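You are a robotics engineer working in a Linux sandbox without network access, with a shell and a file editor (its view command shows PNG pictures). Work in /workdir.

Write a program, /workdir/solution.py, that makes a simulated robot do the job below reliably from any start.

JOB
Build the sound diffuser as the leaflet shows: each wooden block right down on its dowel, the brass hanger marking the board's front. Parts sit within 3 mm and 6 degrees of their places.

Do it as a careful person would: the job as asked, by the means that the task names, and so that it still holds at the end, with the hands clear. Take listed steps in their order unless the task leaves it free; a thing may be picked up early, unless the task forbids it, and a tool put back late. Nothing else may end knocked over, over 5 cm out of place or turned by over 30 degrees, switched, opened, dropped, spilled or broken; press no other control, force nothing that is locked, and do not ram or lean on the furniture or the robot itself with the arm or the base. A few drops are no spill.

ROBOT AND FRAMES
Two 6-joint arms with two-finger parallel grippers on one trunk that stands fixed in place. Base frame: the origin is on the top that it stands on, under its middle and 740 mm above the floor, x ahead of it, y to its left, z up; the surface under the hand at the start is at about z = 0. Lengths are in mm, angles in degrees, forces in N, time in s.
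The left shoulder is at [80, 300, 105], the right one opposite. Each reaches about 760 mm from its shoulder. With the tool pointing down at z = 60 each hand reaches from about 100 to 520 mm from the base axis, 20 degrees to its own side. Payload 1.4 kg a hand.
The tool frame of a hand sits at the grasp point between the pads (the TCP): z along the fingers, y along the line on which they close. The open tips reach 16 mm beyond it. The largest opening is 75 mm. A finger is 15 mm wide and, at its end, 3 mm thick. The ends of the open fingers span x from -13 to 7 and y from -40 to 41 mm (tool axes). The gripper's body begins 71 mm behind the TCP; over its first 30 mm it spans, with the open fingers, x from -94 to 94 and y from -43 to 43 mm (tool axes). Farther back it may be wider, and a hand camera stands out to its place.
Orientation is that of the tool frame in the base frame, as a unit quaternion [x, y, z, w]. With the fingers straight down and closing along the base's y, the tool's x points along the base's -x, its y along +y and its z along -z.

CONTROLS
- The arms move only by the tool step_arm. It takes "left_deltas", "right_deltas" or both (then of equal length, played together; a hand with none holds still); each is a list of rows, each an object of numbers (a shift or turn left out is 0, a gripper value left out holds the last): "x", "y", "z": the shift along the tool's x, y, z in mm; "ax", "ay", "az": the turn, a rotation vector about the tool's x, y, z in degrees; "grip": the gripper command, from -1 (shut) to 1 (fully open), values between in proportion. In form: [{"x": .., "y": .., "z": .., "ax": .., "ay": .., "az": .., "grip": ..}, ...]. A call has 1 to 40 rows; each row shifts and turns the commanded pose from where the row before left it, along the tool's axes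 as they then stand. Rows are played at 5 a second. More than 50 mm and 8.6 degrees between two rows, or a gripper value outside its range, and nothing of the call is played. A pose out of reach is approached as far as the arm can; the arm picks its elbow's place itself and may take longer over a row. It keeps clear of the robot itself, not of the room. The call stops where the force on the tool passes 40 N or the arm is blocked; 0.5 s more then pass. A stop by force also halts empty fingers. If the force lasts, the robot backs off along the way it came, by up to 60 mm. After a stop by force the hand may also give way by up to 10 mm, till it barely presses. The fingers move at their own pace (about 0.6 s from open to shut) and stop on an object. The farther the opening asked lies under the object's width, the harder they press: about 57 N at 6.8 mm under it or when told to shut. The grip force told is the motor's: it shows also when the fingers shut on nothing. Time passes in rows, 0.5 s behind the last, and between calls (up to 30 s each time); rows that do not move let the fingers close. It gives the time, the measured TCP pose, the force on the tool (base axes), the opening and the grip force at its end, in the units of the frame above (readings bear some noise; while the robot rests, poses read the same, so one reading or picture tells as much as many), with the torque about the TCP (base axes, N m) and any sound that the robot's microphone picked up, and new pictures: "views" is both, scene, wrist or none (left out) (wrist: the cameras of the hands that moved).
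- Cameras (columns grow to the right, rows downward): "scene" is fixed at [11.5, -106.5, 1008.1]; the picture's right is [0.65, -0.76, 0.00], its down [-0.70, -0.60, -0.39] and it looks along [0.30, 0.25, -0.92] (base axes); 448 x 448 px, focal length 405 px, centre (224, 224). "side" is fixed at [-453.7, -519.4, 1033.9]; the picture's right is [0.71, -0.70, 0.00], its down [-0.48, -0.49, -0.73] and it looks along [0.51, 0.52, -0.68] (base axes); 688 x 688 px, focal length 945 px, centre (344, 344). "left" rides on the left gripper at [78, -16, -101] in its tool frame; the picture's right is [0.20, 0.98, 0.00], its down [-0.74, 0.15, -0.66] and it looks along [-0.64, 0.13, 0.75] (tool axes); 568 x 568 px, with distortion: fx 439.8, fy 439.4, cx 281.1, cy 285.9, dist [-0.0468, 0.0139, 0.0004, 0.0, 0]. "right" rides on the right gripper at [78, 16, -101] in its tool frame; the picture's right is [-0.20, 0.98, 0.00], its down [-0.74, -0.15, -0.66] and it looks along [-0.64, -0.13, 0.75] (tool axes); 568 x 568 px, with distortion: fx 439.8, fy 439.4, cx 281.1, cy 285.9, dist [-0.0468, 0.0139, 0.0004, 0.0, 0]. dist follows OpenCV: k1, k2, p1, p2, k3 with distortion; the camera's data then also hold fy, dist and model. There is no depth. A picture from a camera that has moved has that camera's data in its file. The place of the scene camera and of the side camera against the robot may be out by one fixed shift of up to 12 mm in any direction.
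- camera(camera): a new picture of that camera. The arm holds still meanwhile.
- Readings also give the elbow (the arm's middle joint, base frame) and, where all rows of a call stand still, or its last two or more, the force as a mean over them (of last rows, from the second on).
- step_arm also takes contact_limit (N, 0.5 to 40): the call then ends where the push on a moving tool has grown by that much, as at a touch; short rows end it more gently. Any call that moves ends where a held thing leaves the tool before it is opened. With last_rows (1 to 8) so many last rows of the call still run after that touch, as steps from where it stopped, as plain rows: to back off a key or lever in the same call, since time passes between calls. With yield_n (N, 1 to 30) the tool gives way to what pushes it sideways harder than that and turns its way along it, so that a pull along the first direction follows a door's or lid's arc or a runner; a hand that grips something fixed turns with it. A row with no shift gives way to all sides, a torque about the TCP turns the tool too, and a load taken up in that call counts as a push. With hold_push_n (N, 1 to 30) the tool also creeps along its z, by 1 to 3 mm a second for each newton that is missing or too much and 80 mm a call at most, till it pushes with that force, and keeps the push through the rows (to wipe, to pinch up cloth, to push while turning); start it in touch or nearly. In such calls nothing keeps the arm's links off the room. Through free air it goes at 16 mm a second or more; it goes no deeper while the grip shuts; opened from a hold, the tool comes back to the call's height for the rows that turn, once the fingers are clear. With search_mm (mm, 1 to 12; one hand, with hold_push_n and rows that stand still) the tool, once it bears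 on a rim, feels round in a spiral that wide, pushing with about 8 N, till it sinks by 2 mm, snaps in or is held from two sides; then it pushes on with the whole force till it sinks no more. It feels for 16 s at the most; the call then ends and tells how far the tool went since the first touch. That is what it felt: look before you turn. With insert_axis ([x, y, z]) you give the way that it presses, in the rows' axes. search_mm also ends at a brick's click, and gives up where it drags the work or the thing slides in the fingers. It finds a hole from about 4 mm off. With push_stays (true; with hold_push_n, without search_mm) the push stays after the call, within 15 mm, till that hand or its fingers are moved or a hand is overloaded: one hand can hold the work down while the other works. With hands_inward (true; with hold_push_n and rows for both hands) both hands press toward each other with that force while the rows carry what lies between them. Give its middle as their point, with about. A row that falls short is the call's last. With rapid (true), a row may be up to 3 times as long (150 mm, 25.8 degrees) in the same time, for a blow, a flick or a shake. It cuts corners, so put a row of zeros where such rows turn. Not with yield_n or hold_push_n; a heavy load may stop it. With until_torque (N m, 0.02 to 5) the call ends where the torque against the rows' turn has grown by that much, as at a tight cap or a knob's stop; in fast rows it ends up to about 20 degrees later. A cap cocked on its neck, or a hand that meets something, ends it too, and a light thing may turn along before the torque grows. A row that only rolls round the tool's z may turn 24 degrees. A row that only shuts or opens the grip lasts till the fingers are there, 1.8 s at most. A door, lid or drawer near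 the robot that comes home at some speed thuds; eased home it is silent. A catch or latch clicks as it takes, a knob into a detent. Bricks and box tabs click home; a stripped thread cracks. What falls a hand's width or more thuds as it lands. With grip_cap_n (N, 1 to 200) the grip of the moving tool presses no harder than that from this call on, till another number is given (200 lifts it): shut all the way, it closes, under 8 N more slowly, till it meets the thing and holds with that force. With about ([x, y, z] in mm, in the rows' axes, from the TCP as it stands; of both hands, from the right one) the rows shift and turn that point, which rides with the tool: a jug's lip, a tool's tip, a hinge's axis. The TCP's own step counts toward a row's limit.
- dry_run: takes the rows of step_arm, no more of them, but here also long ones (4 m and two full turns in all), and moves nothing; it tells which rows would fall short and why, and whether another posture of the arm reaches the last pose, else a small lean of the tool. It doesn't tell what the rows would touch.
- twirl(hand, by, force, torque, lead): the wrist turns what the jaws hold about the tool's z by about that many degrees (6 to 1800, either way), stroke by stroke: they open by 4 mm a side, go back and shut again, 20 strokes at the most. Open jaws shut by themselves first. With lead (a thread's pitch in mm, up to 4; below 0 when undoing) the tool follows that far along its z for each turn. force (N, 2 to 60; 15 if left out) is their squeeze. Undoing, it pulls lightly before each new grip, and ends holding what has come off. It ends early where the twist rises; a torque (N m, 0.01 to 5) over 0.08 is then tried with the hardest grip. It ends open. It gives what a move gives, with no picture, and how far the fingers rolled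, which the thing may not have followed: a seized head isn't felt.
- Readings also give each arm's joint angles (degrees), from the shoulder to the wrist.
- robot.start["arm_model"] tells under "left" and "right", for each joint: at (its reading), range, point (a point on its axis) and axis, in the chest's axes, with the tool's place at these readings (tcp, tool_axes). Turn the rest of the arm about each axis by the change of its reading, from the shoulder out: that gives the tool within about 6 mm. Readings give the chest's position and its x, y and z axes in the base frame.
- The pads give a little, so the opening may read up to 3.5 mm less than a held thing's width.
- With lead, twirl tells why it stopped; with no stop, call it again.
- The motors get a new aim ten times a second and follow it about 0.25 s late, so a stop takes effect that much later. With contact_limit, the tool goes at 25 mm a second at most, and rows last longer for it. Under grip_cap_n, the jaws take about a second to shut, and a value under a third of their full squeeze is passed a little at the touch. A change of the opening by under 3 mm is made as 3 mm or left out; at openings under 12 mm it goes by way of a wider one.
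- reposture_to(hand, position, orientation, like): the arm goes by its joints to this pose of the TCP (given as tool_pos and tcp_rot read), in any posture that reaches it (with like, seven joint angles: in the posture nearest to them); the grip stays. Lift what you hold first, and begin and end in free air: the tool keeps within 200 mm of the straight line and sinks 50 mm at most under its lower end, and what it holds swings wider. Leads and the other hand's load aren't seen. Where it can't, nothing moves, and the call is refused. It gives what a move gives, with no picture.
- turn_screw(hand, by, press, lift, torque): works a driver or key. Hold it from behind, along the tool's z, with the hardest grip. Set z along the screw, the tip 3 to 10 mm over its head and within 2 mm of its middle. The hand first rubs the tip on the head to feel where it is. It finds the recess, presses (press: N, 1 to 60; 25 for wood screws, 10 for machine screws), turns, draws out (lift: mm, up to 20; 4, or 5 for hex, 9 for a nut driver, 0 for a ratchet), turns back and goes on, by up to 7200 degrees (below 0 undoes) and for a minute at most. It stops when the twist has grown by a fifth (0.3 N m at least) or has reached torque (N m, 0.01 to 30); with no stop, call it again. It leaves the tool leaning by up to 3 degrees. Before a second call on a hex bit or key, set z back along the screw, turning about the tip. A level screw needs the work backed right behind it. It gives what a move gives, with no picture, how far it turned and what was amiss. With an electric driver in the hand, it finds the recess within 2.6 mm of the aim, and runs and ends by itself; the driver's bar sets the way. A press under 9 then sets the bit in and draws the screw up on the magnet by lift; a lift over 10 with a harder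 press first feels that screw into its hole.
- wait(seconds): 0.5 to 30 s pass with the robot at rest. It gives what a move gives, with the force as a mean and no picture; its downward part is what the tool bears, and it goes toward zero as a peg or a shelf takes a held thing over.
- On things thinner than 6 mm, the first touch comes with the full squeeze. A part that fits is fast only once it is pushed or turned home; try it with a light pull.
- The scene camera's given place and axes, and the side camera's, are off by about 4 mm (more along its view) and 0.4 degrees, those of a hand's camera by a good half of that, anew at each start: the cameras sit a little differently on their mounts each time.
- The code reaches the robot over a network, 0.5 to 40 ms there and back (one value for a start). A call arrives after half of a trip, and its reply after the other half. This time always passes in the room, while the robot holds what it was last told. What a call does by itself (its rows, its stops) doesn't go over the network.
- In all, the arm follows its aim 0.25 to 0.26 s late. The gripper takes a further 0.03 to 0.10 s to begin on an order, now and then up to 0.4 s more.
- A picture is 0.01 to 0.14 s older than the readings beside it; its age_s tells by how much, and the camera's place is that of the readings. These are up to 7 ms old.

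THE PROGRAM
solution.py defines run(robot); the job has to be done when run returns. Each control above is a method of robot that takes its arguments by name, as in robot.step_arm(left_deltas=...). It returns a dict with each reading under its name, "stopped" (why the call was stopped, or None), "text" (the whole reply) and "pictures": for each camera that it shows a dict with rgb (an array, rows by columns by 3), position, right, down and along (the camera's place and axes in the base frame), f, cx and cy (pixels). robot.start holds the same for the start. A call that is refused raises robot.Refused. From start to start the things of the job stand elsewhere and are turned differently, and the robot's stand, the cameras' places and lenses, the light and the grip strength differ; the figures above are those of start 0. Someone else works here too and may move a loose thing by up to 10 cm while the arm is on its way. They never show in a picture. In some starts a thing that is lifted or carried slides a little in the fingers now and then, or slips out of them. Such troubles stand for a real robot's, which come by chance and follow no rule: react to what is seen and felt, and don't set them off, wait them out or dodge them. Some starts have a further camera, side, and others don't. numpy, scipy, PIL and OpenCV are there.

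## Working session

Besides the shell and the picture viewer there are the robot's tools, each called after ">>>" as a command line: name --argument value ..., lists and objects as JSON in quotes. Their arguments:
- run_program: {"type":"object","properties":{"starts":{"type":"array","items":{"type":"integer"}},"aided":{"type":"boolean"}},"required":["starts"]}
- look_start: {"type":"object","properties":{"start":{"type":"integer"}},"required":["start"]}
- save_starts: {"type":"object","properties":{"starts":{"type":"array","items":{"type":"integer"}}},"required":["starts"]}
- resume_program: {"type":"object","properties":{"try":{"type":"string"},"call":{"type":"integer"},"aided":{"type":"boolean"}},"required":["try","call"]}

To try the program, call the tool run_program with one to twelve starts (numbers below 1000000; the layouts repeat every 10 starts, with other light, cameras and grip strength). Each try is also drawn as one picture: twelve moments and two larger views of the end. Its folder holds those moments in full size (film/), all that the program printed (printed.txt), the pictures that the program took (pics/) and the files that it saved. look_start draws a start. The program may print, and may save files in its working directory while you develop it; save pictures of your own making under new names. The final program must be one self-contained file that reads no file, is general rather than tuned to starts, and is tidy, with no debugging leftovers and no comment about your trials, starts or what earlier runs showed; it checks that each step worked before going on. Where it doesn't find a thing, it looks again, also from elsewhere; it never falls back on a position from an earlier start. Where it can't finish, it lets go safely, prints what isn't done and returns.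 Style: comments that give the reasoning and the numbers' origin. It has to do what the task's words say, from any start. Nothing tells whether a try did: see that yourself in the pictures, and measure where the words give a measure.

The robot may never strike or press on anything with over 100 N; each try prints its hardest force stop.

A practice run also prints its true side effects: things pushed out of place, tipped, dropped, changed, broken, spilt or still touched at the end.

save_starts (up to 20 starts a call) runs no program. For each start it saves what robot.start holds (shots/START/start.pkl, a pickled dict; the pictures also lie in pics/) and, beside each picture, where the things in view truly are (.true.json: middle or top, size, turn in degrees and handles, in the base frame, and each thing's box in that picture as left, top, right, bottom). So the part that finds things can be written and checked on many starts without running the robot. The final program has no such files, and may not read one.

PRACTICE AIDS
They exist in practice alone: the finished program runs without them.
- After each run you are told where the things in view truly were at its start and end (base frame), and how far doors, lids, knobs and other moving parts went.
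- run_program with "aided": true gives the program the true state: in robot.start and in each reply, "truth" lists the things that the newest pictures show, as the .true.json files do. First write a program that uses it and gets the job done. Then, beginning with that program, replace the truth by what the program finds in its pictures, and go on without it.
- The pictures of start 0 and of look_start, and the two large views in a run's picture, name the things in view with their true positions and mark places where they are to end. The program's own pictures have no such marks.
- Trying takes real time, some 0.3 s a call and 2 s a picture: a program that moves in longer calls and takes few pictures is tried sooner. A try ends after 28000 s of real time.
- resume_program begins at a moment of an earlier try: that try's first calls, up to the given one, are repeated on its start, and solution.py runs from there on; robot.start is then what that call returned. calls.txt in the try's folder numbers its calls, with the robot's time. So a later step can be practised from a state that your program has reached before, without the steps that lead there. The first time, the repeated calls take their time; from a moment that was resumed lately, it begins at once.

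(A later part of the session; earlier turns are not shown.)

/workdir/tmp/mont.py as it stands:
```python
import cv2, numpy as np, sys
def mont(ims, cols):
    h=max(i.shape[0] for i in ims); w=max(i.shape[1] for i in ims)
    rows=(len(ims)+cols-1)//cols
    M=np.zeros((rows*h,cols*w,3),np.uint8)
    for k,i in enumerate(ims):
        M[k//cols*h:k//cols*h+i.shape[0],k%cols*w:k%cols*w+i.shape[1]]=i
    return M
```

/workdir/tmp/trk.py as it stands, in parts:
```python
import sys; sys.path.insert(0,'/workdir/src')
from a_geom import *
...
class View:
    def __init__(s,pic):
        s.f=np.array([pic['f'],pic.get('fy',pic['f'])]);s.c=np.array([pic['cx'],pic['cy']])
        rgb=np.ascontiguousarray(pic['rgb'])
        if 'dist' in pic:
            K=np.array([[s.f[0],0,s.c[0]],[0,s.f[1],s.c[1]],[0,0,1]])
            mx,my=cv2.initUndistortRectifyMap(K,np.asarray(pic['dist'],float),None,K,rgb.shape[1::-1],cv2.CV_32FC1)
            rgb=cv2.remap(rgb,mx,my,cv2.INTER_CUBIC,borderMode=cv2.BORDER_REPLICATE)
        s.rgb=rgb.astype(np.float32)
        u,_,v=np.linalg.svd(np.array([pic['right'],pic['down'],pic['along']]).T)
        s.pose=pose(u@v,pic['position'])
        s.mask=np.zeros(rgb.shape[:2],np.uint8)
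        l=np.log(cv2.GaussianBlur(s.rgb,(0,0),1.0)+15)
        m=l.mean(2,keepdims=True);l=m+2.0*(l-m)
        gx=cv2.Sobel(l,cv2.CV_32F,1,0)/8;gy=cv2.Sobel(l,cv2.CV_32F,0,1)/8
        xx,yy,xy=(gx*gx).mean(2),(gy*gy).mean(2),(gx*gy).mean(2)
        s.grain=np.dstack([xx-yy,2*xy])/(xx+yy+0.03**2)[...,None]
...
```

View /workdir/tmp/a.png

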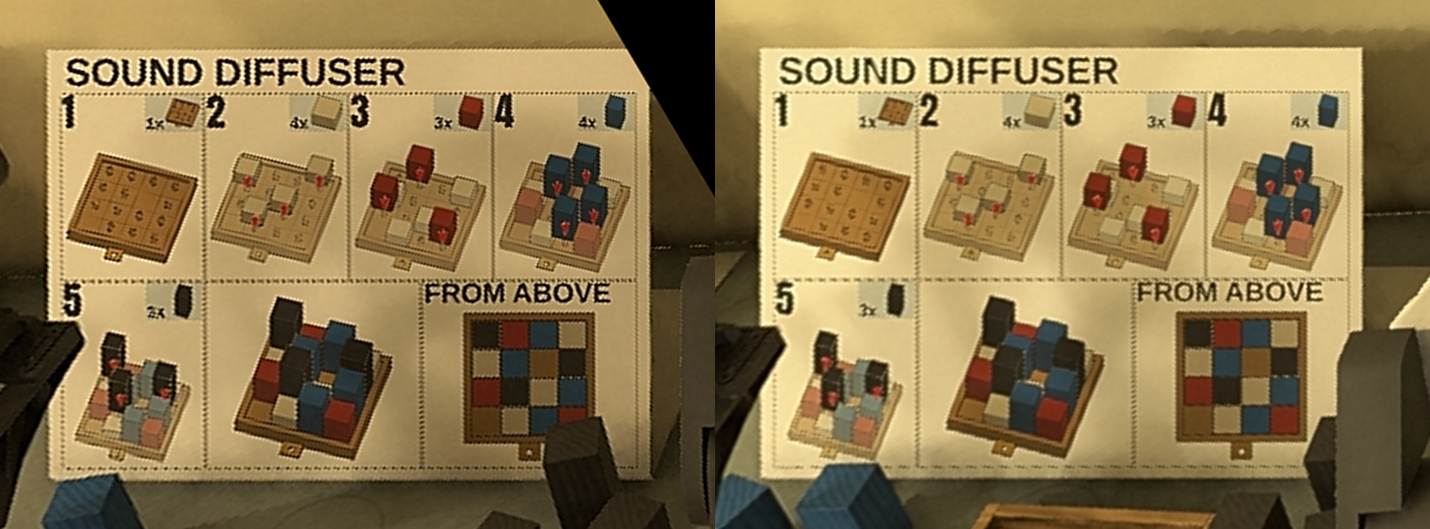

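```bash
cd /workdir; cp src/a_geom.py tmp/a_geom.py; sed -i "s#sys.path.insert(0,'/workdir/src')#sys.path.insert(0,'/workdir/tmp')#" tmp/trk.py
cat > src/a_geom.py <<'E'
"""Builds the sound diffuser: every block on its dowel, as the leaflet shows.

The blocks stand 1.4 mm apart on the board, while the arms' readings are out by
millimetres and degrees.  So everything is measured by fitting the edges of known
shapes to pictures:

  1. The fixed camera finds the board, the blocks and the leaflet, whose plan is read.
  2. Each hand looks at the board; that calibrates the arm against it.
  3. The blocks go on in the leaflet's order.  Each is looked at, gripped by its top,
     measured in the fingers, lowered over its dowel, pressed home and checked.

Lengths are in mm.  The "world" is the base frame as the fixed camera sees it.
"""
import itertools

import cv2
import numpy as np
from scipy import ndimage
from scipy.spatial.transform import Rotation

# The kit, measured in close pictures.  The leaflet's steps go from the shortest block
# to the tallest, so the top 21 mm of a block stand free for the fingers.
HEIGHT = {"white": 26.0, "red": 47.0, "blue": 68.0, "black": 89.0}
SIDE = 35.0                 # width of every block
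EASED = 1.2                 # radius of a block's edges
PITCH = 36.4                # from dowel to dowel
BOARD_OUTER, BOARD_INNER = 81.9, 73.1       # half widths, outside and inside the rim
BOARD_FOOT, FLOOR, RIM, DOWEL_TOP = 3.5, 18.2, 23.5, 31.3       # heights over the table
DOWEL_RADIUS, DOWEL_TIP_RADIUS = 4.0, 3.0
HANGER_END, HANGER_HALF, HANGER_Z = 104.0, 13.1, 7.9
CELLS = list(itertools.product(range(4), repeat=2))     # (row from the back, column from the left)

# The leaflet, measured from two cameras.  It leans back; its "from above" panel is a
# scale drawing of the board, 76 mm up the sheet and 86 mm from the sheet's right edge.
LEAFLET_LEAN = 60.0
PANEL_HALF, PANEL_UP = 45.8, 75.8
SHEET = ((-76.0, -86.0, -40.0), (231.0, 337.0, 0.0))    # corners, from the panel's middle


class Trouble(Exception):
    """A step did not work; the caller looks again and tries anew."""


# --------------------------------------------------------------------------------------
# Poses
# --------------------------------------------------------------------------------------
def turn(vector):
    """Rotation matrix of a rotation vector in radians."""
    return cv2.Rodrigues(np.array(vector, float))[0]


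def turn_vector(matrix):
    return Rotation.from_matrix(matrix).as_rotvec()


def about_y(degrees):
    return turn([0, np.radians(degrees), 0])


def about_z(degrees):
    return turn([0, 0, np.radians(degrees)])


def pose(rotation=np.eye(3), position=(0, 0, 0)):
    frame = np.eye(4)
    frame[:3, :3], frame[:3, 3] = rotation, position
    return frame


def squared_up(matrix):
    """The rotation nearest to a matrix whose entries were rounded."""
    left, _, right = np.linalg.svd(matrix)
    return left @ right


def inverse(frame):
    return pose(frame[:3, :3].T, -frame[:3, :3].T @ frame[:3, 3])


def apply(frame, points):
    return np.asarray(points, float) @ frame[:3, :3].T + frame[:3, 3]


def shifted(frame, shift):
    return pose(frame[:3, :3], frame[:3, 3] + shift)


def raised(frame, height):
    return shifted(frame, (0, 0, height))


def nudged(frame, twist):
    """The frame shifted by twist[:3] and turned about its origin by twist[3:]."""
    return pose(turn(twist[3:]) @ frame[:3, :3], frame[:3, 3] + twist[:3])


def twist_between(goal, frame):
    """The twist that nudges frame onto goal."""
    return np.r_[goal[:3, 3] - frame[:3, 3], turn_vector(goal[:3, :3] @ frame[:3, :3].T)]


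def spread(shift, degrees):
    """Standard deviations of a twist; each argument is one value or one per axis."""
    return np.r_[np.ones(3) * shift, np.radians(np.ones(3) * degrees)]


def yaw_of(frame):
    return np.degrees(np.arctan2(frame[1, 0], frame[0, 0]))


def length(vectors):
    return np.linalg.norm(vectors, axis=-1)


def unit(vectors):
    return vectors / (length(vectors)[..., None] + 1e-12)


def grid(*axes):
    """All combinations of the given coordinates, one point a row."""
    return np.stack(np.meshgrid(*axes, indexing="ij"), -1).reshape(-1, len(axes)).astype(float)


FIXED = spread(1e-3, 1e-3)      # the doubt of something that a fit may not move

E
cat > src/b_shapes.py <<'E'

# --------------------------------------------------------------------------------------
# Shapes.  A body has a pose, boxes (low and high corner) that hide and obstruct, and
# edges: rows of point, direction and kind (a step in colour, or a drawn line).
# --------------------------------------------------------------------------------------
STEP, LINE = 0, 1
SAMPLE_GAP = 4.0            # between the points on an edge


def segment(start, end, kind=STEP):
    """Points along an edge, leaving out 2 mm at each end, where other edges disturb."""
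    start, end = np.asarray(start, float), np.asarray(end, float)
    span, direction = length(end - start) - 4, unit(end - start)
    count = max(1, round(span / SAMPLE_GAP))
    along = 2 + (np.arange(count) + 0.5) * span / count
    return np.c_[start + along[:, None] * direction, np.tile(direction, (count, 1)),
                 np.full(count, kind)]


def box_edges(low, high, eye, radius=0.0):
    """The edges of a box that face the eye, where they appear if eased by radius."""
    corners, edges = np.array([low, high], float), []
    for k, (a, b) in itertools.product(range(3), itertools.product((0, 1), repeat=2)):
        i, j = (k + 1) % 3, (k + 2) % 3
        start, outward = corners[0].copy(), np.zeros(3)
        start[i], start[j] = corners[a, i], corners[b, j]
        outward[i], outward[j] = 2 * a - 1, 2 * b - 1
        end = start.copy()
        end[k] = corners[1, k]
        faces_seen = np.sum(outward * (eye - start) > 0)
        if faces_seen == 0:
            continue
        crest = unit(outward)
        if faces_seen == 1:     # an outline lies where the sight line grazes the rounding
            crest = unit(np.cross(end - start, eye - start))
            crest *= np.sign(crest @ outward)
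        inset = radius * (crest - outward)
        edges.append(segment(start + inset, end + inset))
    return edges


def cell_middle(cell, z=0.0):
    return np.array([(1.5 - cell[0]) * PITCH, (1.5 - cell[1]) * PITCH, z])


class Body:
    base = None             # the body that this one rides on, if any
    doubt = FIXED           # standard deviations of its pose

    def __init__(self, frame, boxes=()):
        self.pose, self.boxes = frame, [np.array(box, float) for box in boxes]

    def hides(self, eye, points, inset):
        """Which points lie behind this body, shrunk by inset, as seen from the eye."""
        local = inverse(self.pose)
        eye = apply(local, eye)
        rays = apply(local, points) - eye + 1e-9
        hidden = np.zeros(len(points), bool)
        for low, high in self.boxes:
            first, second = (low + inset - eye) / rays, (high - inset - eye) / rays
            enter, leave = np.minimum(first, second).max(1), np.maximum(first, second).min(1)
            hidden |= (enter < leave) & (leave > 0) & (enter < 1 - 1.5 / length(rays))
        return hidden

    def distance(self, points):
        """From each point to the body; below zero inside it."""
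        local, nearest = apply(inverse(self.pose), points), np.inf
        for low, high in self.boxes:
            beyond = np.maximum(low - local, local - high)
            gap = length(np.maximum(beyond, 0)) + np.minimum(beyond.max(-1), 0)
            nearest = np.minimum(nearest, gap)
        return nearest


class Block(Body):
    """Its frame is at its middle, with z along it and the hole at the low end."""

    def __init__(self, colour, frame):
        self.colour, self.height = colour, HEIGHT[colour]
        self.half = np.array([SIDE, SIDE, self.height]) / 2
        self.cell = None    # where it sits on the board
        super().__init__(frame, [(-self.half, self.half)])

    def edges(self, eye):
        return np.vstack(box_edges(-self.half, self.half, eye, EASED))


class Board(Body):
    """Its frame is on the table under its middle, with x away from the hanger."""

    def __init__(self, frame):
        self.plan = {}      # cell: colour; cells without a dowel are left out
        out, inner = BOARD_OUTER, BOARD_INNER
        super().__init__(frame, [
            ((-out, -out, BOARD_FOOT), (out, out, FLOOR)),
            ((-out, -out, FLOOR), (-inner, out, RIM)), ((inner, -out, FLOOR), (out, out, RIM)),
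            ((-out, -out, FLOOR), (out, -inner, RIM)), ((-out, inner, FLOOR), (out, out, RIM))])

    def seat(self, cell):
        """The pose of the block that sits right down in this cell."""
        return self.pose @ pose(position=cell_middle(cell, FLOOR + HEIGHT[self.plan[cell]] / 2))

    def edges(self, eye):
        out, inner = BOARD_OUTER, BOARD_INNER
        edges = box_edges((-out, -out, BOARD_FOOT), (out, out, RIM), eye)
        for at, z, kind in ((-inner, RIM, STEP), (inner, RIM, STEP), (-PITCH, FLOOR, LINE),
                            (0, FLOOR, LINE), (PITCH, FLOOR, LINE)):
            edges += [segment((at, -inner, z), (at, inner, z), kind),
                      segment((-inner, at, z), (inner, at, z), kind)]
        hanger = [(-out, -HANGER_HALF, HANGER_Z), (-HANGER_END, -HANGER_HALF, HANGER_Z),
                  (-HANGER_END, HANGER_HALF, HANGER_Z), (-out, HANGER_HALF, HANGER_Z)]
        edges += [segment(*pair) for pair in zip(hanger, hanger[1:])]
        for cell in self.plan:
            foot, top = cell_middle(cell, FLOOR), cell_middle(cell, DOWEL_TOP)
            away = unit((foot - eye) * (1, 1, 0))
            across = np.array([-away[1], away[0], 0])
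            for flank in (-DOWEL_RADIUS * across, DOWEL_RADIUS * across):
                edges.append(segment(foot + flank, top + flank - (0, 0, 1.5)))
            edges.append(np.r_[top + DOWEL_TIP_RADIUS * away, across, STEP][None])
        return np.vstack(edges)


class Leaflet(Body):
    """Its frame is at the middle of the plan, with x up the sheet and z out of it."""
    SCALE = PANEL_HALF / BOARD_OUTER

    def __init__(self, frame):
        super().__init__(frame, [SHEET])

    def edges(self, eye):
        edges = []
        for at, half in [(at * PITCH * self.SCALE, BOARD_INNER * self.SCALE) for at in (-1, 0, 1)] \
                + [(-PANEL_HALF, PANEL_HALF), (PANEL_HALF, PANEL_HALF)]:
            edges += [segment((at, -half, 0), (at, half, 0)), segment((-half, at, 0), (half, at, 0))]
        return np.vstack(edges)


class Fingers(Body):
    """The fingers' outline in the tool frame, fitted to both hand cameras' pictures."""
    # (x, distance out from the pad, z)
    PAD_EDGE = ((4.0, 0, 15.5), (-5.0, 0, 15.2), (-17.3, 0, 1.2), (-35.0, 0, -25.1))
    BACK_EDGE = ((6.9, 2.0, 15.1), (7.9, 6.4, -14.0), (9.3, 15.5, -39.9))
    # Sections from the tip to the carriage: z, least x, most x, thickness.
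    SECTIONS = ((15.5, -5, 6.5, 3), (1, -17.5, 7.5, 4.5), (-14, -28, 8, 7), (-28, -40, 9, 13),
                (-40, -52, 10, 21), (-48, -66, 11, 36), (-55, -94, 12, 46))

    def __init__(self, opening):
        self.opening = opening
        super().__init__(np.eye(4))

    def both(self, points):
        points = np.array(points, float) + (0, self.opening / 2, 0)
        return points * (1, -1, 1), points

    def edges(self, eye):
        return np.vstack([segment(*pair) for chain in (self.PAD_EDGE, self.BACK_EDGE)
                          for points in self.both(chain) for pair in zip(points, points[1:])])

    def hulls(self):
        """Convex pieces that cover what the hand's own camera sees of the hand."""
        rings = [grid((low, high), (0, thick), (z,)) for z, low, high, thick in self.SECTIONS]
        pieces = [piece for pair in zip(rings, rings[1:-1])
                  for piece in self.both(np.vstack(pair))]
        rail = grid((-70, 14), (-90, 90), (-62, -75))
        return pieces + [rail, *self.both(grid((-30, 14), (0, 46), (-48, -70)))]

    def skin(self):
        """Points on the sides and the underside of the hand, for collision checks."""
        sections, rings = np.array(self.SECTIONS, float), []
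        for z in np.linspace(15.5, -55, 17):
            low, high, thick = (np.interp(-z, -sections[:, 0], sections[:, k]) for k in (1, 2, 3))
            rings.append(grid(np.linspace(low, high, 2 + int((high - low) / 9)), (0, thick), (z,)))
        rail = grid(np.linspace(-94, 14, 10), np.linspace(-65, 65, 11), (-58,))
        top = grid((-94, -40, 14), (-65, 0, 65), (-100,))
        camera = grid(np.linspace(30, 98, 5), np.linspace(-36, 36, 5), (-82,))
        return np.vstack([*self.both(np.vstack(rings)), rail, top, camera])

E
cat > src/c_view.py <<'E'

# --------------------------------------------------------------------------------------
# Pictures, and fitting shapes to them
# --------------------------------------------------------------------------------------
# Means and spreads of (log R/G, log B/G, log G), less those of the table.  Measured so,
# colours hardly depend on the light or the camera.
COLOURS = {
    "table": ((0.0, 0.0, 0.0), (0.025, 0.035, 0.28)),
    "shade": ((0.02, -0.07, -0.52), (0.025, 0.04, 0.2)),
    "wood": ((0.27, -0.39, -0.05), (0.05, 0.1, 0.35)),
    "white": ((0.06, -0.08, 0.45), (0.028, 0.05, 0.28)),
    "red": ((0.8, -0.21, -0.5), (0.15, 0.12, 0.4)),
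    "blue": ((-0.35, 0.42, -0.4), (0.13, 0.14, 0.45)),
    "black": ((0.075, -0.04, -0.85), (0.028, 0.05, 0.25)),
}
WORK_AREA = ((70, -300), (570, 420))        # corners of the table within the arms' reach


def stress_hue(change):
    """Doubles the part of a colour change that a shadow's edge would not show."""
    return 2 * change - change.mean(-1, keepdims=True)


class Samples:
    """Points on model edges that a view should show, and how well it does."""

    def __init__(self, points, kinds, owners, pixels, tangents):
        self.points, self.kinds, self.owners = points, kinds, owners
        self.pixels, self.tangents = pixels, tangents
        self.normals = unit(tangents)[:, ::-1] * (-1, 1)
        self.agree = np.zeros(len(points))      # 0 to 1 for each point, set by a fit
        self.covariance = None

    def support(self, index):
        """How many points of a body are in sight, and the share that the picture bears out."""
        agree = self.agree[self.owners == index]
        return len(agree), agree.sum() / max(1, len(agree))


class View:
    """A picture without its lens distortion, and the pose of its camera."""

    def __init__(self, picture):
        self.focal = np.array([picture["f"], picture.get("fy", picture["f"])], float)
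        self.centre = np.array([picture["cx"], picture["cy"]], float)
        axes = np.array([picture["right"], picture["down"], picture["along"]], float)
        self.pose = pose(squared_up(axes.T), picture["position"])
        rgb = np.ascontiguousarray(picture["rgb"])
        if picture.get("dist") is not None:
            matrix = np.vstack([np.c_[np.diag(self.focal), self.centre], (0, 0, 1)])
            maps = cv2.initUndistortRectifyMap(matrix, np.array(picture["dist"], float), None,
                                               matrix, rgb.shape[1::-1], cv2.CV_32FC1)
            rgb = cv2.remap(rgb, *maps, cv2.INTER_CUBIC, borderMode=cv2.BORDER_REPLICATE)
        self.rgb = rgb.astype(np.float32)
        self.clear = np.pad(np.ones(np.subtract(rgb.shape[:2], 10), np.uint8), 5)

        # The grain holds each pixel's edge direction as a doubled angle.  Its length
        # saturates at a change of 3 % a pixel, so faint edges count like strong ones.
        logs = stress_hue(np.log(cv2.GaussianBlur(self.rgb, (0, 0), 0.9) + 15))
        dx, dy = (cv2.Sobel(logs, cv2.CV_32F, *order) / 8 for order in ((1, 0), (0, 1)))
        xx, yy, xy = (dx * dx).mean(2), (dy * dy).mean(2), (dx * dy).mean(2)
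        self.grain = np.dstack([xx - yy, 2 * xy]) / (xx + yy + 0.03 ** 2)[..., None]

    @property
    def eye(self):
        return self.pose[:3, 3]

    def project(self, points, camera=None):
        local = apply(inverse(self.pose if camera is None else camera), points)
        return local[..., :2] / np.maximum(local[..., 2:], 1) * self.focal + self.centre

    def ray(self, pixel):
        return self.pose[:3, :3] @ np.append((pixel - self.centre) / self.focal, 1)

    def cover(self, image, points, value, camera=None):
        """Paints the outline of a convex set of points into an image."""
        corners = self.project(points, camera).clip(-5000, 5000).round().astype(np.int32)
        cv2.fillConvexPoly(image, cv2.convexHull(corners), value)

    def mask_hand(self, mount, opening):
        for hull in Fingers(opening).hulls():
            self.cover(self.clear, hull, 0, mount)
        self.clear = cv2.erode(self.clear, np.ones((5, 5), np.uint8))

    @staticmethod
    def pick(image, pixels):
        """The image at the nearest pixels; its border stands for all beyond it."""
        columns = np.rint(pixels[..., 0]).clip(0, image.shape[1] - 1).astype(int)
        return image[np.rint(pixels[..., 1]).clip(0, image.shape[0] - 1).astype(int), columns]

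    def tones(self):
        logs = np.log(cv2.GaussianBlur(self.rgb, (0, 0), 0.8) + 5)
        return np.dstack([logs[..., 0] - logs[..., 1], logs[..., 2] - logs[..., 1], logs[..., 1]])

    def colour_shares(self):
        """For each name in COLOURS, an image of how likely each pixel is of that kind."""
        tones = self.tones()
        pixels = self.project(grid(np.arange(100, 480, 5), np.arange(-230, 300, 5), (0,)))
        seen = self.pick(tones, pixels)[self.pick(self.clear, pixels) > 0]
        # The table is the commonest surface that is less red than the wooden things.
        near = seen[abs(seen[:, 0] - np.percentile(seen[:, 0], 25)) < 0.06] if len(seen) else 0
        tones = tones - np.median(np.atleast_2d(near), axis=0)
        odds = {name: (1 + (((tones - mean) / width) ** 2).sum(2) / 6) ** -4.5 / np.prod(width)
                for name, (mean, width) in COLOURS.items()}
        total = sum(odds.values()) + 1.0        # the 1 stands for any other colour
        return {name: (odd / total * self.clear).astype(np.float32) for name, odd in odds.items()}

    def samples(self, bodies, screens=()):
        """The edge points of the bodies that neither they nor the screens hide."""
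        rows = [body.edges(apply(inverse(body.pose), self.eye)) for body in bodies]
        points = np.vstack([apply(body.pose, row[:, :3]) for body, row in zip(bodies, rows)])
        along = np.vstack([row[:, 3:6] @ body.pose[:3, :3].T for body, row in zip(bodies, rows)])
        owners = np.concatenate([np.full(len(row), k) for k, row in enumerate(rows)])
        seen = np.flatnonzero(self.pick(self.clear, self.project(points)))
        for k, body in enumerate([*bodies, *screens]):
            # A block's shadow of sight is taken a little wide, so that its own outline
            # is not mistaken for an edge behind it.
            inset = np.where(owners[seen] == k, 1.0, -0.3 if isinstance(body, Block) else 0.3)
            seen = seen[~body.hides(self.eye, points[seen], inset[:, None])]
        points, half = points[seen], along[seen] * SAMPLE_GAP / 2
        return Samples(points, np.vstack(rows)[seen, 6], owners[seen], self.project(points),
                       self.project(points + half) - self.project(points - half))

    def nearest_edges(self, samples, reach):
        """Along each sample's normal: the offset of the likeliest edge, and its clearness."""
        offsets = np.arange(-reach - 3, reach + 3.1, 0.5)
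        across = offsets[None, :, None, None] * samples.normals[:, None, None]
        along = np.linspace(-0.6, 0.6, 5)[None, None, :, None] * samples.tangents[:, None, None]
        pixels = (samples.pixels[:, None, None] + across + along).astype(np.float32)
        strips = cv2.remap(self.rgb, pixels.reshape(len(pixels), -1, 2), None, cv2.INTER_LINEAR,
                           borderMode=cv2.BORDER_REPLICATE)
        profile = strips.reshape(*pixels.shape[:3], 3).mean(2)

        def filtered(width, order):
            return ndimage.gaussian_filter1d(profile, width, 1, order, mode="nearest")

        level = filtered(8, 0) + 15
        step = np.sqrt((stress_hue(2 * filtered(1.6, 1) / level) ** 2).mean(2))
        line = (8 * filtered(2.0, 2) / level).mean(2).clip(0)
        strength = np.where(samples.kinds[:, None] == LINE, line, step)
        before, here, after = strength[:, 5:-7], strength[:, 6:-6], strength[:, 7:-5]
        offsets, peak = offsets[6:-6], (here > before) & (here >= after)
        merit = peak * here / (here + 0.06) * np.exp(-0.5 * (offsets / (0.6 * reach)) ** 2)
        best = np.arange(len(merit)), merit.argmax(1)
        before, here, after = before[best], here[best], after[best]
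        vertex = 0.5 * (before - after) / np.minimum(before - 2 * here + after, -1e-9)
        clearness = peak[best] * here ** 2 / (here ** 2 + 0.03 ** 2)
        return offsets[best[1]] + 0.5 * vertex.clip(-0.5, 0.5), clearness

    def best_shift(self, samples, reach):
        """The shift in pixels that lays most samples on edges of their direction."""
        grain = cv2.GaussianBlur(self.grain * self.clear[..., None], (0, 0), 1.3)
        grain = np.pad(grain, ((reach, reach), (reach, reach), (0, 0)))
        angle = 2 * np.arctan2(samples.normals[:, 1], samples.normals[:, 0])
        wanted = np.c_[np.cos(angle), np.sin(angle)].astype(np.float32)
        size = 2 * reach + 1
        score = np.zeros((size, size), np.float32)
        for (x, y), direction in zip(np.rint(samples.pixels).astype(int), wanted):
            score += grain[y:y + size, x:x + size] @ direction
        row, column = np.unravel_index(score.argmax(), score.shape)
        return score.max(), np.array([column - reach, row - reach], float)


def move_body(body, frame, others):
    """Gives a body a new pose and takes along what rides on it."""
    for rider in others:
        if rider.base is body:
            rider.pose = frame @ inverse(body.pose) @ rider.pose
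    body.pose = frame


def fit(view, camera_doubt, bodies, reaches, screens=(), priors=None):
    """Moves the camera and the bodies, each within its doubt, onto the picture's edges.

    Edges are sought within reaches[0] pixels, then reaches[1], and so on.  The doubts are
    about the priors (camera first), or else about the poses as they are.  Neighbouring
    points err together, so each counts as if it were good to 1.5 pixels only.
    """
    movers = [view, *bodies]
    priors = [Body(frame) for frame in priors or [mover.pose for mover in movers]]
    for prior, body in zip(priors[1:], bodies):
        prior.base = body.base
    scale = np.concatenate([camera_doubt] + [body.doubt for body in bodies])
    for reach in reaches:
        samples = view.samples(bodies, screens)
        if len(samples.points) < 6:
            samples.covariance = np.diag(scale ** 2)
            return samples
        offset, clearness = view.nearest_edges(samples, reach)

        local, normals = apply(inverse(view.pose), samples.points), samples.normals * view.focal
        slope = np.c_[normals, -(normals * local[:, :2]).sum(1) / local[:, 2]] / local[:, 2:]
        slope = slope @ view.pose[:3, :3].T     # pixels along the normal per mm in the world
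        columns = []
        for mover in movers:
            sign = [-1 if mover is view else mover in (body, body.base) for body in bodies]
            lever = np.cross(samples.points - mover.pose[:3, 3], slope)
            columns.append(np.c_[slope, lever] * np.array(sign)[samples.owners, None])
        jacobian = np.hstack(columns) * scale
        to_prior = np.concatenate([twist_between(prior.pose, mover.pose)
                                   for prior, mover in zip(priors, movers)]) / scale

        change = np.zeros(len(scale))
        for power in (1, 1, 1, 1.5, 1.5, 1.5):      # ever less weight on wrong edges
            misfit = (offset - jacobian @ change) / max(0.6, reach / 4)
            weight = clearness / (1 + misfit ** 2) ** power / 1.5 ** 2
            normal = jacobian.T @ (jacobian * weight[:, None]) + np.eye(len(scale))
            change = np.linalg.solve(normal, jacobian.T @ (weight * offset) + to_prior)
        for mover, twist in zip(movers, (change * scale).reshape(-1, 6)):
            move_body(mover, nudged(mover.pose, twist), [*bodies, *priors])
    samples.agree = clearness * np.exp(-0.5 * ((offset - jacobian @ change) / 0.8) ** 2)
    samples.covariance = np.linalg.inv(normal) * np.outer(scale, scale)
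    return samples

E
cat > src/d_find.py <<'E'

# --------------------------------------------------------------------------------------
# Finding things anywhere on the table
# --------------------------------------------------------------------------------------
STANDING = spread((4, 4, 0.3), (0.2, 0.2, 6))       # doubt of a thing just found on the table


def sweep(view, body, share, inside, rest, z, yaws, keep, spacing=3):
    """Tries a body all over the work area, at height z, turned from rest by each yaw.

    share is an image of how well each pixel suits the body, read at its points inside;
    keep(places) tells which places are worth trying.  Yields (score, pose), best first
    and 15 mm apart at least.  The score is the colour's share times that of the edges.
    """
    (x0, y0), (x1, y1) = WORK_AREA
    places = grid(np.arange(x0, x1, spacing), np.arange(y0, y1, spacing), (z,))
    places = places[view.pick(cv2.blur(share, (5, 5)), view.project(places)) > 0.25]
    places = places[keep(places)]
    grain = cv2.GaussianBlur(view.grain, (0, 0), max(0.6, view.focal[0] / view.eye[2]))
    tried = []
    for yaw in yaws:
        rotation = about_z(yaw) @ rest
        colour = view.pick(share, view.project(places[:, None] + inside @ rotation.T)).mean(1)
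        # Places within one 60 mm tile show the camera the same edges.
        tiles = np.where(colour > 0.3, (places[:, :2] + 600) // 60 @ (1000, 1), 0)
        for tile in np.unique(tiles[tiles > 0]):
            group = places[tiles == tile]
            edges = body.edges((view.eye - group.mean(0)) @ rotation)[::2]
            points = group[:, None] + edges[:, :3] @ rotation.T
            pixels = view.project(points)
            dx, dy = unit(view.project(points[0] + edges[:, 3:6] @ rotation.T) - pixels[0]).T
            wanted = np.c_[dy * dy - dx * dx, -2 * dx * dy]
            edge = (view.pick(grain, pixels) * wanted).sum(2).mean(1)
            tried.append(np.c_[np.sqrt(colour[tiles == tile]) * edge, group, np.full(len(group), yaw)])
    tried = np.vstack(tried) if tried else np.zeros((0, 5))
    while len(tried):
        score, *place, yaw = tried[tried[:, 0].argmax()]
        yield score, pose(about_z(yaw) @ rest, place)
        tried = tried[length(tried[:, 1:4] - place) > 15]


def everywhere(places):
    return np.ones(len(places), bool)


def find_board(view):
    """The empty board, or None.  The hanger is the wood-coloured tab outside one side."""
    wood = view.colour_shares()["wood"]
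    board = Board(np.eye(4))
    inside = grid(*[np.linspace(-70, 70, 5)] * 2, (FLOOR,))
    tab = grid((-90, -100), (-9, 9), (HANGER_Z,))
    found = sweep(view, board, wood, inside, np.eye(3), 0, np.arange(-45, 45, 3), everywhere, 4)
    for _, frame in itertools.islice(found, 3):
        sides = [frame @ pose(about_z(90 * k)) for k in range(4)]
        brass = [view.pick(wood, view.project(apply(side, tab))).mean() for side in sides]
        board.pose, board.doubt = sides[np.argmax(brass)], STANDING
        count, share = fit(view, FIXED, [board], (3, 2, 2)).support(0)
        if count > 200 and share > 0.45 and max(brass) > 2 * sorted(brass)[2]:
            return board
    return None


# The printed colours as (log R/G, log B/G, log G), less those of the paper round them.
PRINT = {"white": (0.0, -0.03, -0.25), "red": (0.75, -0.05, -1.5), "blue": (-0.42, 0.5, -1.0),
         "black": (0.0, 0.08, -1.55), None: (0.2, -0.3, -0.8)}


def read_leaflet(view):
    """The leaflet and its plan {cell: colour}, or None if not every cell reads clearly."""
    tones = view.tones()
    leaflet = Leaflet(np.eye(4))
    middles = np.array([cell_middle(cell) for cell in CELLS]) * leaflet.SCALE
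    patches = middles[:, None] + grid((-5, 0, 5), (-5, 0, 5), (0,))
    margin = grid((-30, 0, 30), (-PANEL_HALF - 8, PANEL_HALF + 8), (0,))
    shares = view.colour_shares()
    printed = (1 - shares["table"] - shares["shade"]) * view.clear
    found = sweep(view, leaflet, printed, middles, about_y(-LEAFLET_LEAN),
                  PANEL_UP * np.sin(np.radians(LEAFLET_LEAN)), np.arange(-24, 25, 4),
                  lambda places: places[:, 0] > 400)
    for _, frame in itertools.islice(found, 6):
        leaflet.pose, leaflet.doubt = frame, spread(4, (1, 2, 4))
        count, share = fit(view, FIXED, [leaflet], (3, 2, 2)).support(0)
        pixels = view.project(apply(leaflet.pose, patches))
        paper = np.median(view.pick(tones, view.project(apply(leaflet.pose, margin))), axis=0)
        cells = np.median(view.pick(tones, pixels), axis=1) - paper
        misfit = length((cells[:, None] - list(PRINT.values())) / (0.1, 0.12, 0.3))
        view.cells = cells
        if share > 0.55 and view.pick(view.clear, pixels).all() and misfit.min(1).max() < 2.5:
            colours = [list(PRINT)[k] for k in misfit.argmin(1)]
            leaflet.doubt = FIXED
            return leaflet, {cell: colour for cell, colour in zip(CELLS, colours) if colour}
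    return None


def find_blocks(view, shares, colour, count, known):
    """Up to count standing blocks of a colour, clear of the known bodies."""
    model = Block(colour, np.eye(4))
    inside = grid(*[(-0.7 * half, 0, 0.7 * half) for half in model.half])
    share, blocks = shares[colour].copy(), []

    def free(places):
        low = places * (1, 1, 0) + (0, 0, 12)
        return np.min([body.distance(low) for body in known + blocks], axis=0) > 13

    found = sweep(view, model, share, inside, np.eye(3), model.height / 2,
                  np.arange(0, 90, 9), free)
    for score, frame in itertools.islice(found, 40):
        if len(blocks) == count or score < 0.1:
            break
        if not free(frame[None, :3, 3])[0]:
            continue
        block = Block(colour, frame)
        block.doubt = STANDING
        block.info = score, fit(view, FIXED, [block], (3, 2, 2), known + blocks).support(0)
        unexplained = view.pick(share, view.project(apply(block.pose, inside))).mean()
        block.info += (unexplained,)
        if unexplained > 0.2:
            blocks.append(block)
            view.cover(share, apply(block.pose, grid(*zip(-block.half, block.half))), 0)
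    return blocks

E
cat > tmp/lib.py <<'E'
import glob,pickle,json,time,sys
sys.path.insert(0,'/workdir/tmp')
exec(compile('\n'.join(open(f).read() for f in sorted(glob.glob('/workdir/src/[a-z]_*.py'))),'src','exec'))
from mont import mont
np.set_printoptions(precision=2,suppress=True,linewidth=200)
def draw(view,S,z=2):
    im=cv2.resize((255*(view.rgb[...,::-1].clip(0,255)/255)**.7).astype(np.uint8),None,fx=z,fy=z,interpolation=cv2.INTER_CUBIC)
    for c in cv2.findContours(cv2.resize(view.clear,None,fx=z,fy=z,interpolation=0),cv2.RETR_LIST,cv2.CHAIN_APPROX_SIMPLE)[0]: cv2.polylines(im,[c],True,(255,128,0),1)
    for s in (S if isinstance(S,list) else [S]):
      for u,g in zip(s.pixels,s.agree):
        cv2.circle(im,tuple((((u+.5)*z-.5)*16).round().astype(int)),int(11*z),(0,255,0) if g>.4 else (0,0,255) if g<.1 else (0,255,255),-1,cv2.LINE_AA,4)
    return im
def truth_bodies(th):
    b=[t for t in th if 'board' in t['name']][0];R=about_z(b['yaw']+90)
    out=[Board(pose(R,np.array(b['centre'])*[1,1,0]+R@[11,0,0]))]
    out[0].plan=TRUEPLAN
    for t in th:
        if 'block' in t['name']:
            c=t['name'].split()[0];out.append(Block(c,pose(about_z(t['yaw']),[*t['centre'][:2],t['centre'][2] if t['foot_top_z'][0]>1 else HEIGHT[c]/2])))
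    return out
TRUEPLAN={(r,c):dict(K='black',R='red',B='blue',W='white')[ch] for r,row in enumerate(['KRBW','WB.K','RKWB','.WBR']) for c,ch in enumerate(row) if ch!='.'}
E
cat > tmp/t9.py <<'E'
from lib import *
cam=sys.argv[1];cells=[]
for i in range(int(sys.argv[2]),int(sys.argv[3])):
    st=pickle.load(open(f'/workdir/shots/{i}/start.pkl','rb'));v=View(st['pictures'][cam]);t=time.time()
    B=truth_bodies(json.load(open(f'/workdir/shots/{i}/pics/000_scene.true.json'))['things'])
    b=find_board(v);t1=time.time();lf=read_leaflet(v);t2=time.time()
    if b is None: print(i,'no board');continue
    e=twist_between(b.pose,B[0].pose);known=[b]+([lf[0]] if lf else []);sh=v.colour_shares();msg=[]
    if lf: cells.append(v.cells)
    for c in ('red','blue','white','black'):
        n=sum(x.colour==c for x in B[1:]);F=find_blocks(v,sh,c,n+1,known);known+=F[:n]
        T=[x for x in B[1:] if x.colour==c];ds=[]
        for f in F:
            d=[length(f.pose[:2,3]-e[:2]-x.pose[:2,3]) for x in T];k=np.argmin(d);ds.append((min(d),(yaw_of(f.pose)-yaw_of(T[k].pose)+45)%90-45))
        good=[f for f,d in zip(F,ds) if d[0]<8];bad=[f for f,d in zip(F,ds) if d[0]>=8]
        m='%s %d/%d'%(c[:3],sum(d[0]<8 for d in ds[:n]),n)
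        if good: m+=' e%.0f y%.0f s%.2f a%.2f u%.2f'%(max(d[0] for d in ds if d[0]<8),max(abs(d[1]) for d in ds if d[0]<8),min(f.info[0] for f in good),min(f.info[1][1] for f in good),min(f.info[2] for f in good))
        if bad: m+=' X(%d,%d) s%.2f a%.2f u%.2f'%(*bad[0].pose[:2,3],bad[0].info[0],bad[0].info[1][1],bad[0].info[2])
        msg.append(m)
    print(i,e[:2].round(0),round(np.degrees(e[5]),1),'plan',lf and lf[1]==TRUEPLAN,'%.1f %.1f %.1f'%(t1-t,t2-t1,time.time()-t2),'|'.join(msg))
cells=np.array(cells)
for c in PRINT:
    a=cells[:,[TRUEPLAN.get(k)==c for k in CELLS]].reshape(-1,3);print(c,a.mean(0),a.std(0),a.min(0),a.max(0))
E
cd tmp; OMP_NUM_THREADS=1 python3 t9.py scene 0 12
```

```text
0 [ 3. -7.] -0.1 plan None 5.0 3.0 4.2 red 3/3 e2 y3 s0.55 a0.79 u0.99 X(556,0) s0.24 a0.60 u0.23|blu 4/4 e1 y4 s0.64 a0.83 u0.98 X(558,-46) s0.21 a0.40 u0.22|whi 4/4 e2 y3 s0.57 a0.67 u0.91 X(545,-88) s0.44 a0.48 u0.56|bla 3/3 e3 y4 s0.48 a0.81 u0.88 X(547,353) s0.41 a0.53 u0.94
1 [14.  2.] -0.5 plan True 5.3 3.1 2.8 red 0/3 X(330,-54) s0.78 a0.93 u0.99|blu 0/4 X(456,225) s0.75 a0.88 u0.99|whi 0/4 X(136,50) s0.72 a0.83 u0.99|bla 0/3 X(456,-103) s0.64 a0.82 u0.92
2 [7. 6.] 0.2 plan True 5.0 2.5 2.5 red 0/3 X(288,-111) s0.82 a0.92 u0.99|blu 0/4 X(322,281) s0.75 a0.87 u0.98|whi 0/4 X(170,204) s0.65 a0.74 u0.92|bla 0/3 X(365,-57) s0.67 a0.90 u0.90
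3 [-4. -2.] -0.3 plan True 4.7 2.4 3.2 red 3/3 e1 y1 s0.69 a0.84 u0.96|blu 4/4 e1 y2 s0.32 a0.76 u0.52|whi 4/4 e1 y2 s0.53 a0.75 u0.80 X(514,-297) s0.37 a0.54 u0.67|bla 2/3 e1 y1 s0.47 a0.81 u0.77 X(498,-242) s0.49 a0.61 u0.59
4 [ -4. -18.] -93.1 plan True 4.6 2.6 2.7 red 0/3 X(306,-51) s0.72 a0.90 u0.99|blu 0/4 X(308,295) s0.69 a0.88 u0.99|whi 0/4 X(210,-39) s0.80 a0.86 u0.98|bla 0/3 X(389,-137) s0.64 a0.86 u0.90
5 [-13. -14.] -90.6 plan True 5.1 2.5 3.6 red 0/3 X(119,-50) s0.78 a0.86 u0.99|blu 0/4 X(362,167) s0.73 a0.88 u0.98|whi 0/4 X(291,177) s0.73 a0.79 u0.96|bla 0/3 X(440,-143) s0.73 a0.89 u0.89
6 no board
7 no board
8 [11.  9.] 0.3 plan False 4.3 2.6 3.5 red 3/3 e2 y2 s0.71 a0.83 u0.99|blu 4/4 e2 y2 s0.70 a0.77 u0.98|whi 4/4 e2 y0 s0.64 a0.72 u0.94 X(550,417) s0.19 a0.42 u0.59|bla 3/3 e2 y6 s0.47 a0.75 u0.85 X(557,372) s0.42 a0.63 u0.85
9 [36. 10.] 0.3 plan True 4.7 2.3 2.8 red 0/3 X(181,94) s0.80 a0.91 u0.99|blu 0/4 X(326,294) s0.76 a0.91 u0.99|whi 0/4 X(209,-6) s0.80 a0.88 u0.98|bla 0/3 X(491,-108) s0.68 a0.82 u0.95
10 [ -6. -15.] -90.3 plan None 4.2 2.1 3.0 red 0/3 X(307,-26) s0.62 a0.87 u0.99|blu 0/4 X(408,326) s0.74 a0.90 u0.98|whi 0/4 X(317,-101) s0.75 a0.87 u0.97|bla 0/3 X(451,-67) s0.74 a0.88 u0.92
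11 [29. -0.] -0.4 plan True 4.6 2.3 2.4 red 0/3 X(325,-53) s0.78 a0.95 u0.99|blu 0/4 X(313,293) s0.75 a0.93 u0.99|whi 0/4 X(215,124) s0.73 a0.92 u0.96|bla 0/3 X(449,-101) s0.68 a0.91 u0.93
white [ 0.05 -0.06 -0.44] [0.14 0.08 0.3 ] [-0.34 -0.21 -1.48] [ 0.76  0.36 -0.23]
red [ 0.65 -0.15 -1.29] [0.28 0.14 0.28] [-0.36 -0.47 -1.42] [ 0.78  0.41 -0.02]
blue [-0.26  0.31 -1.02] [0.22 0.19 0.2 ] [-0.36 -0.37 -1.59] [ 0.74  0.42 -0.13]
black [ 0.05 -0.08 -1.4 ] [0.08 0.1  0.32] [-0.33 -0.16 -1.65] [ 0.1   0.36 -0.33]
None [ 0.19 -0.34 -0.79] [0.06 0.12 0.17] [ 0.02 -0.51 -0.95] [ 0.23 -0.03 -0.35]
```

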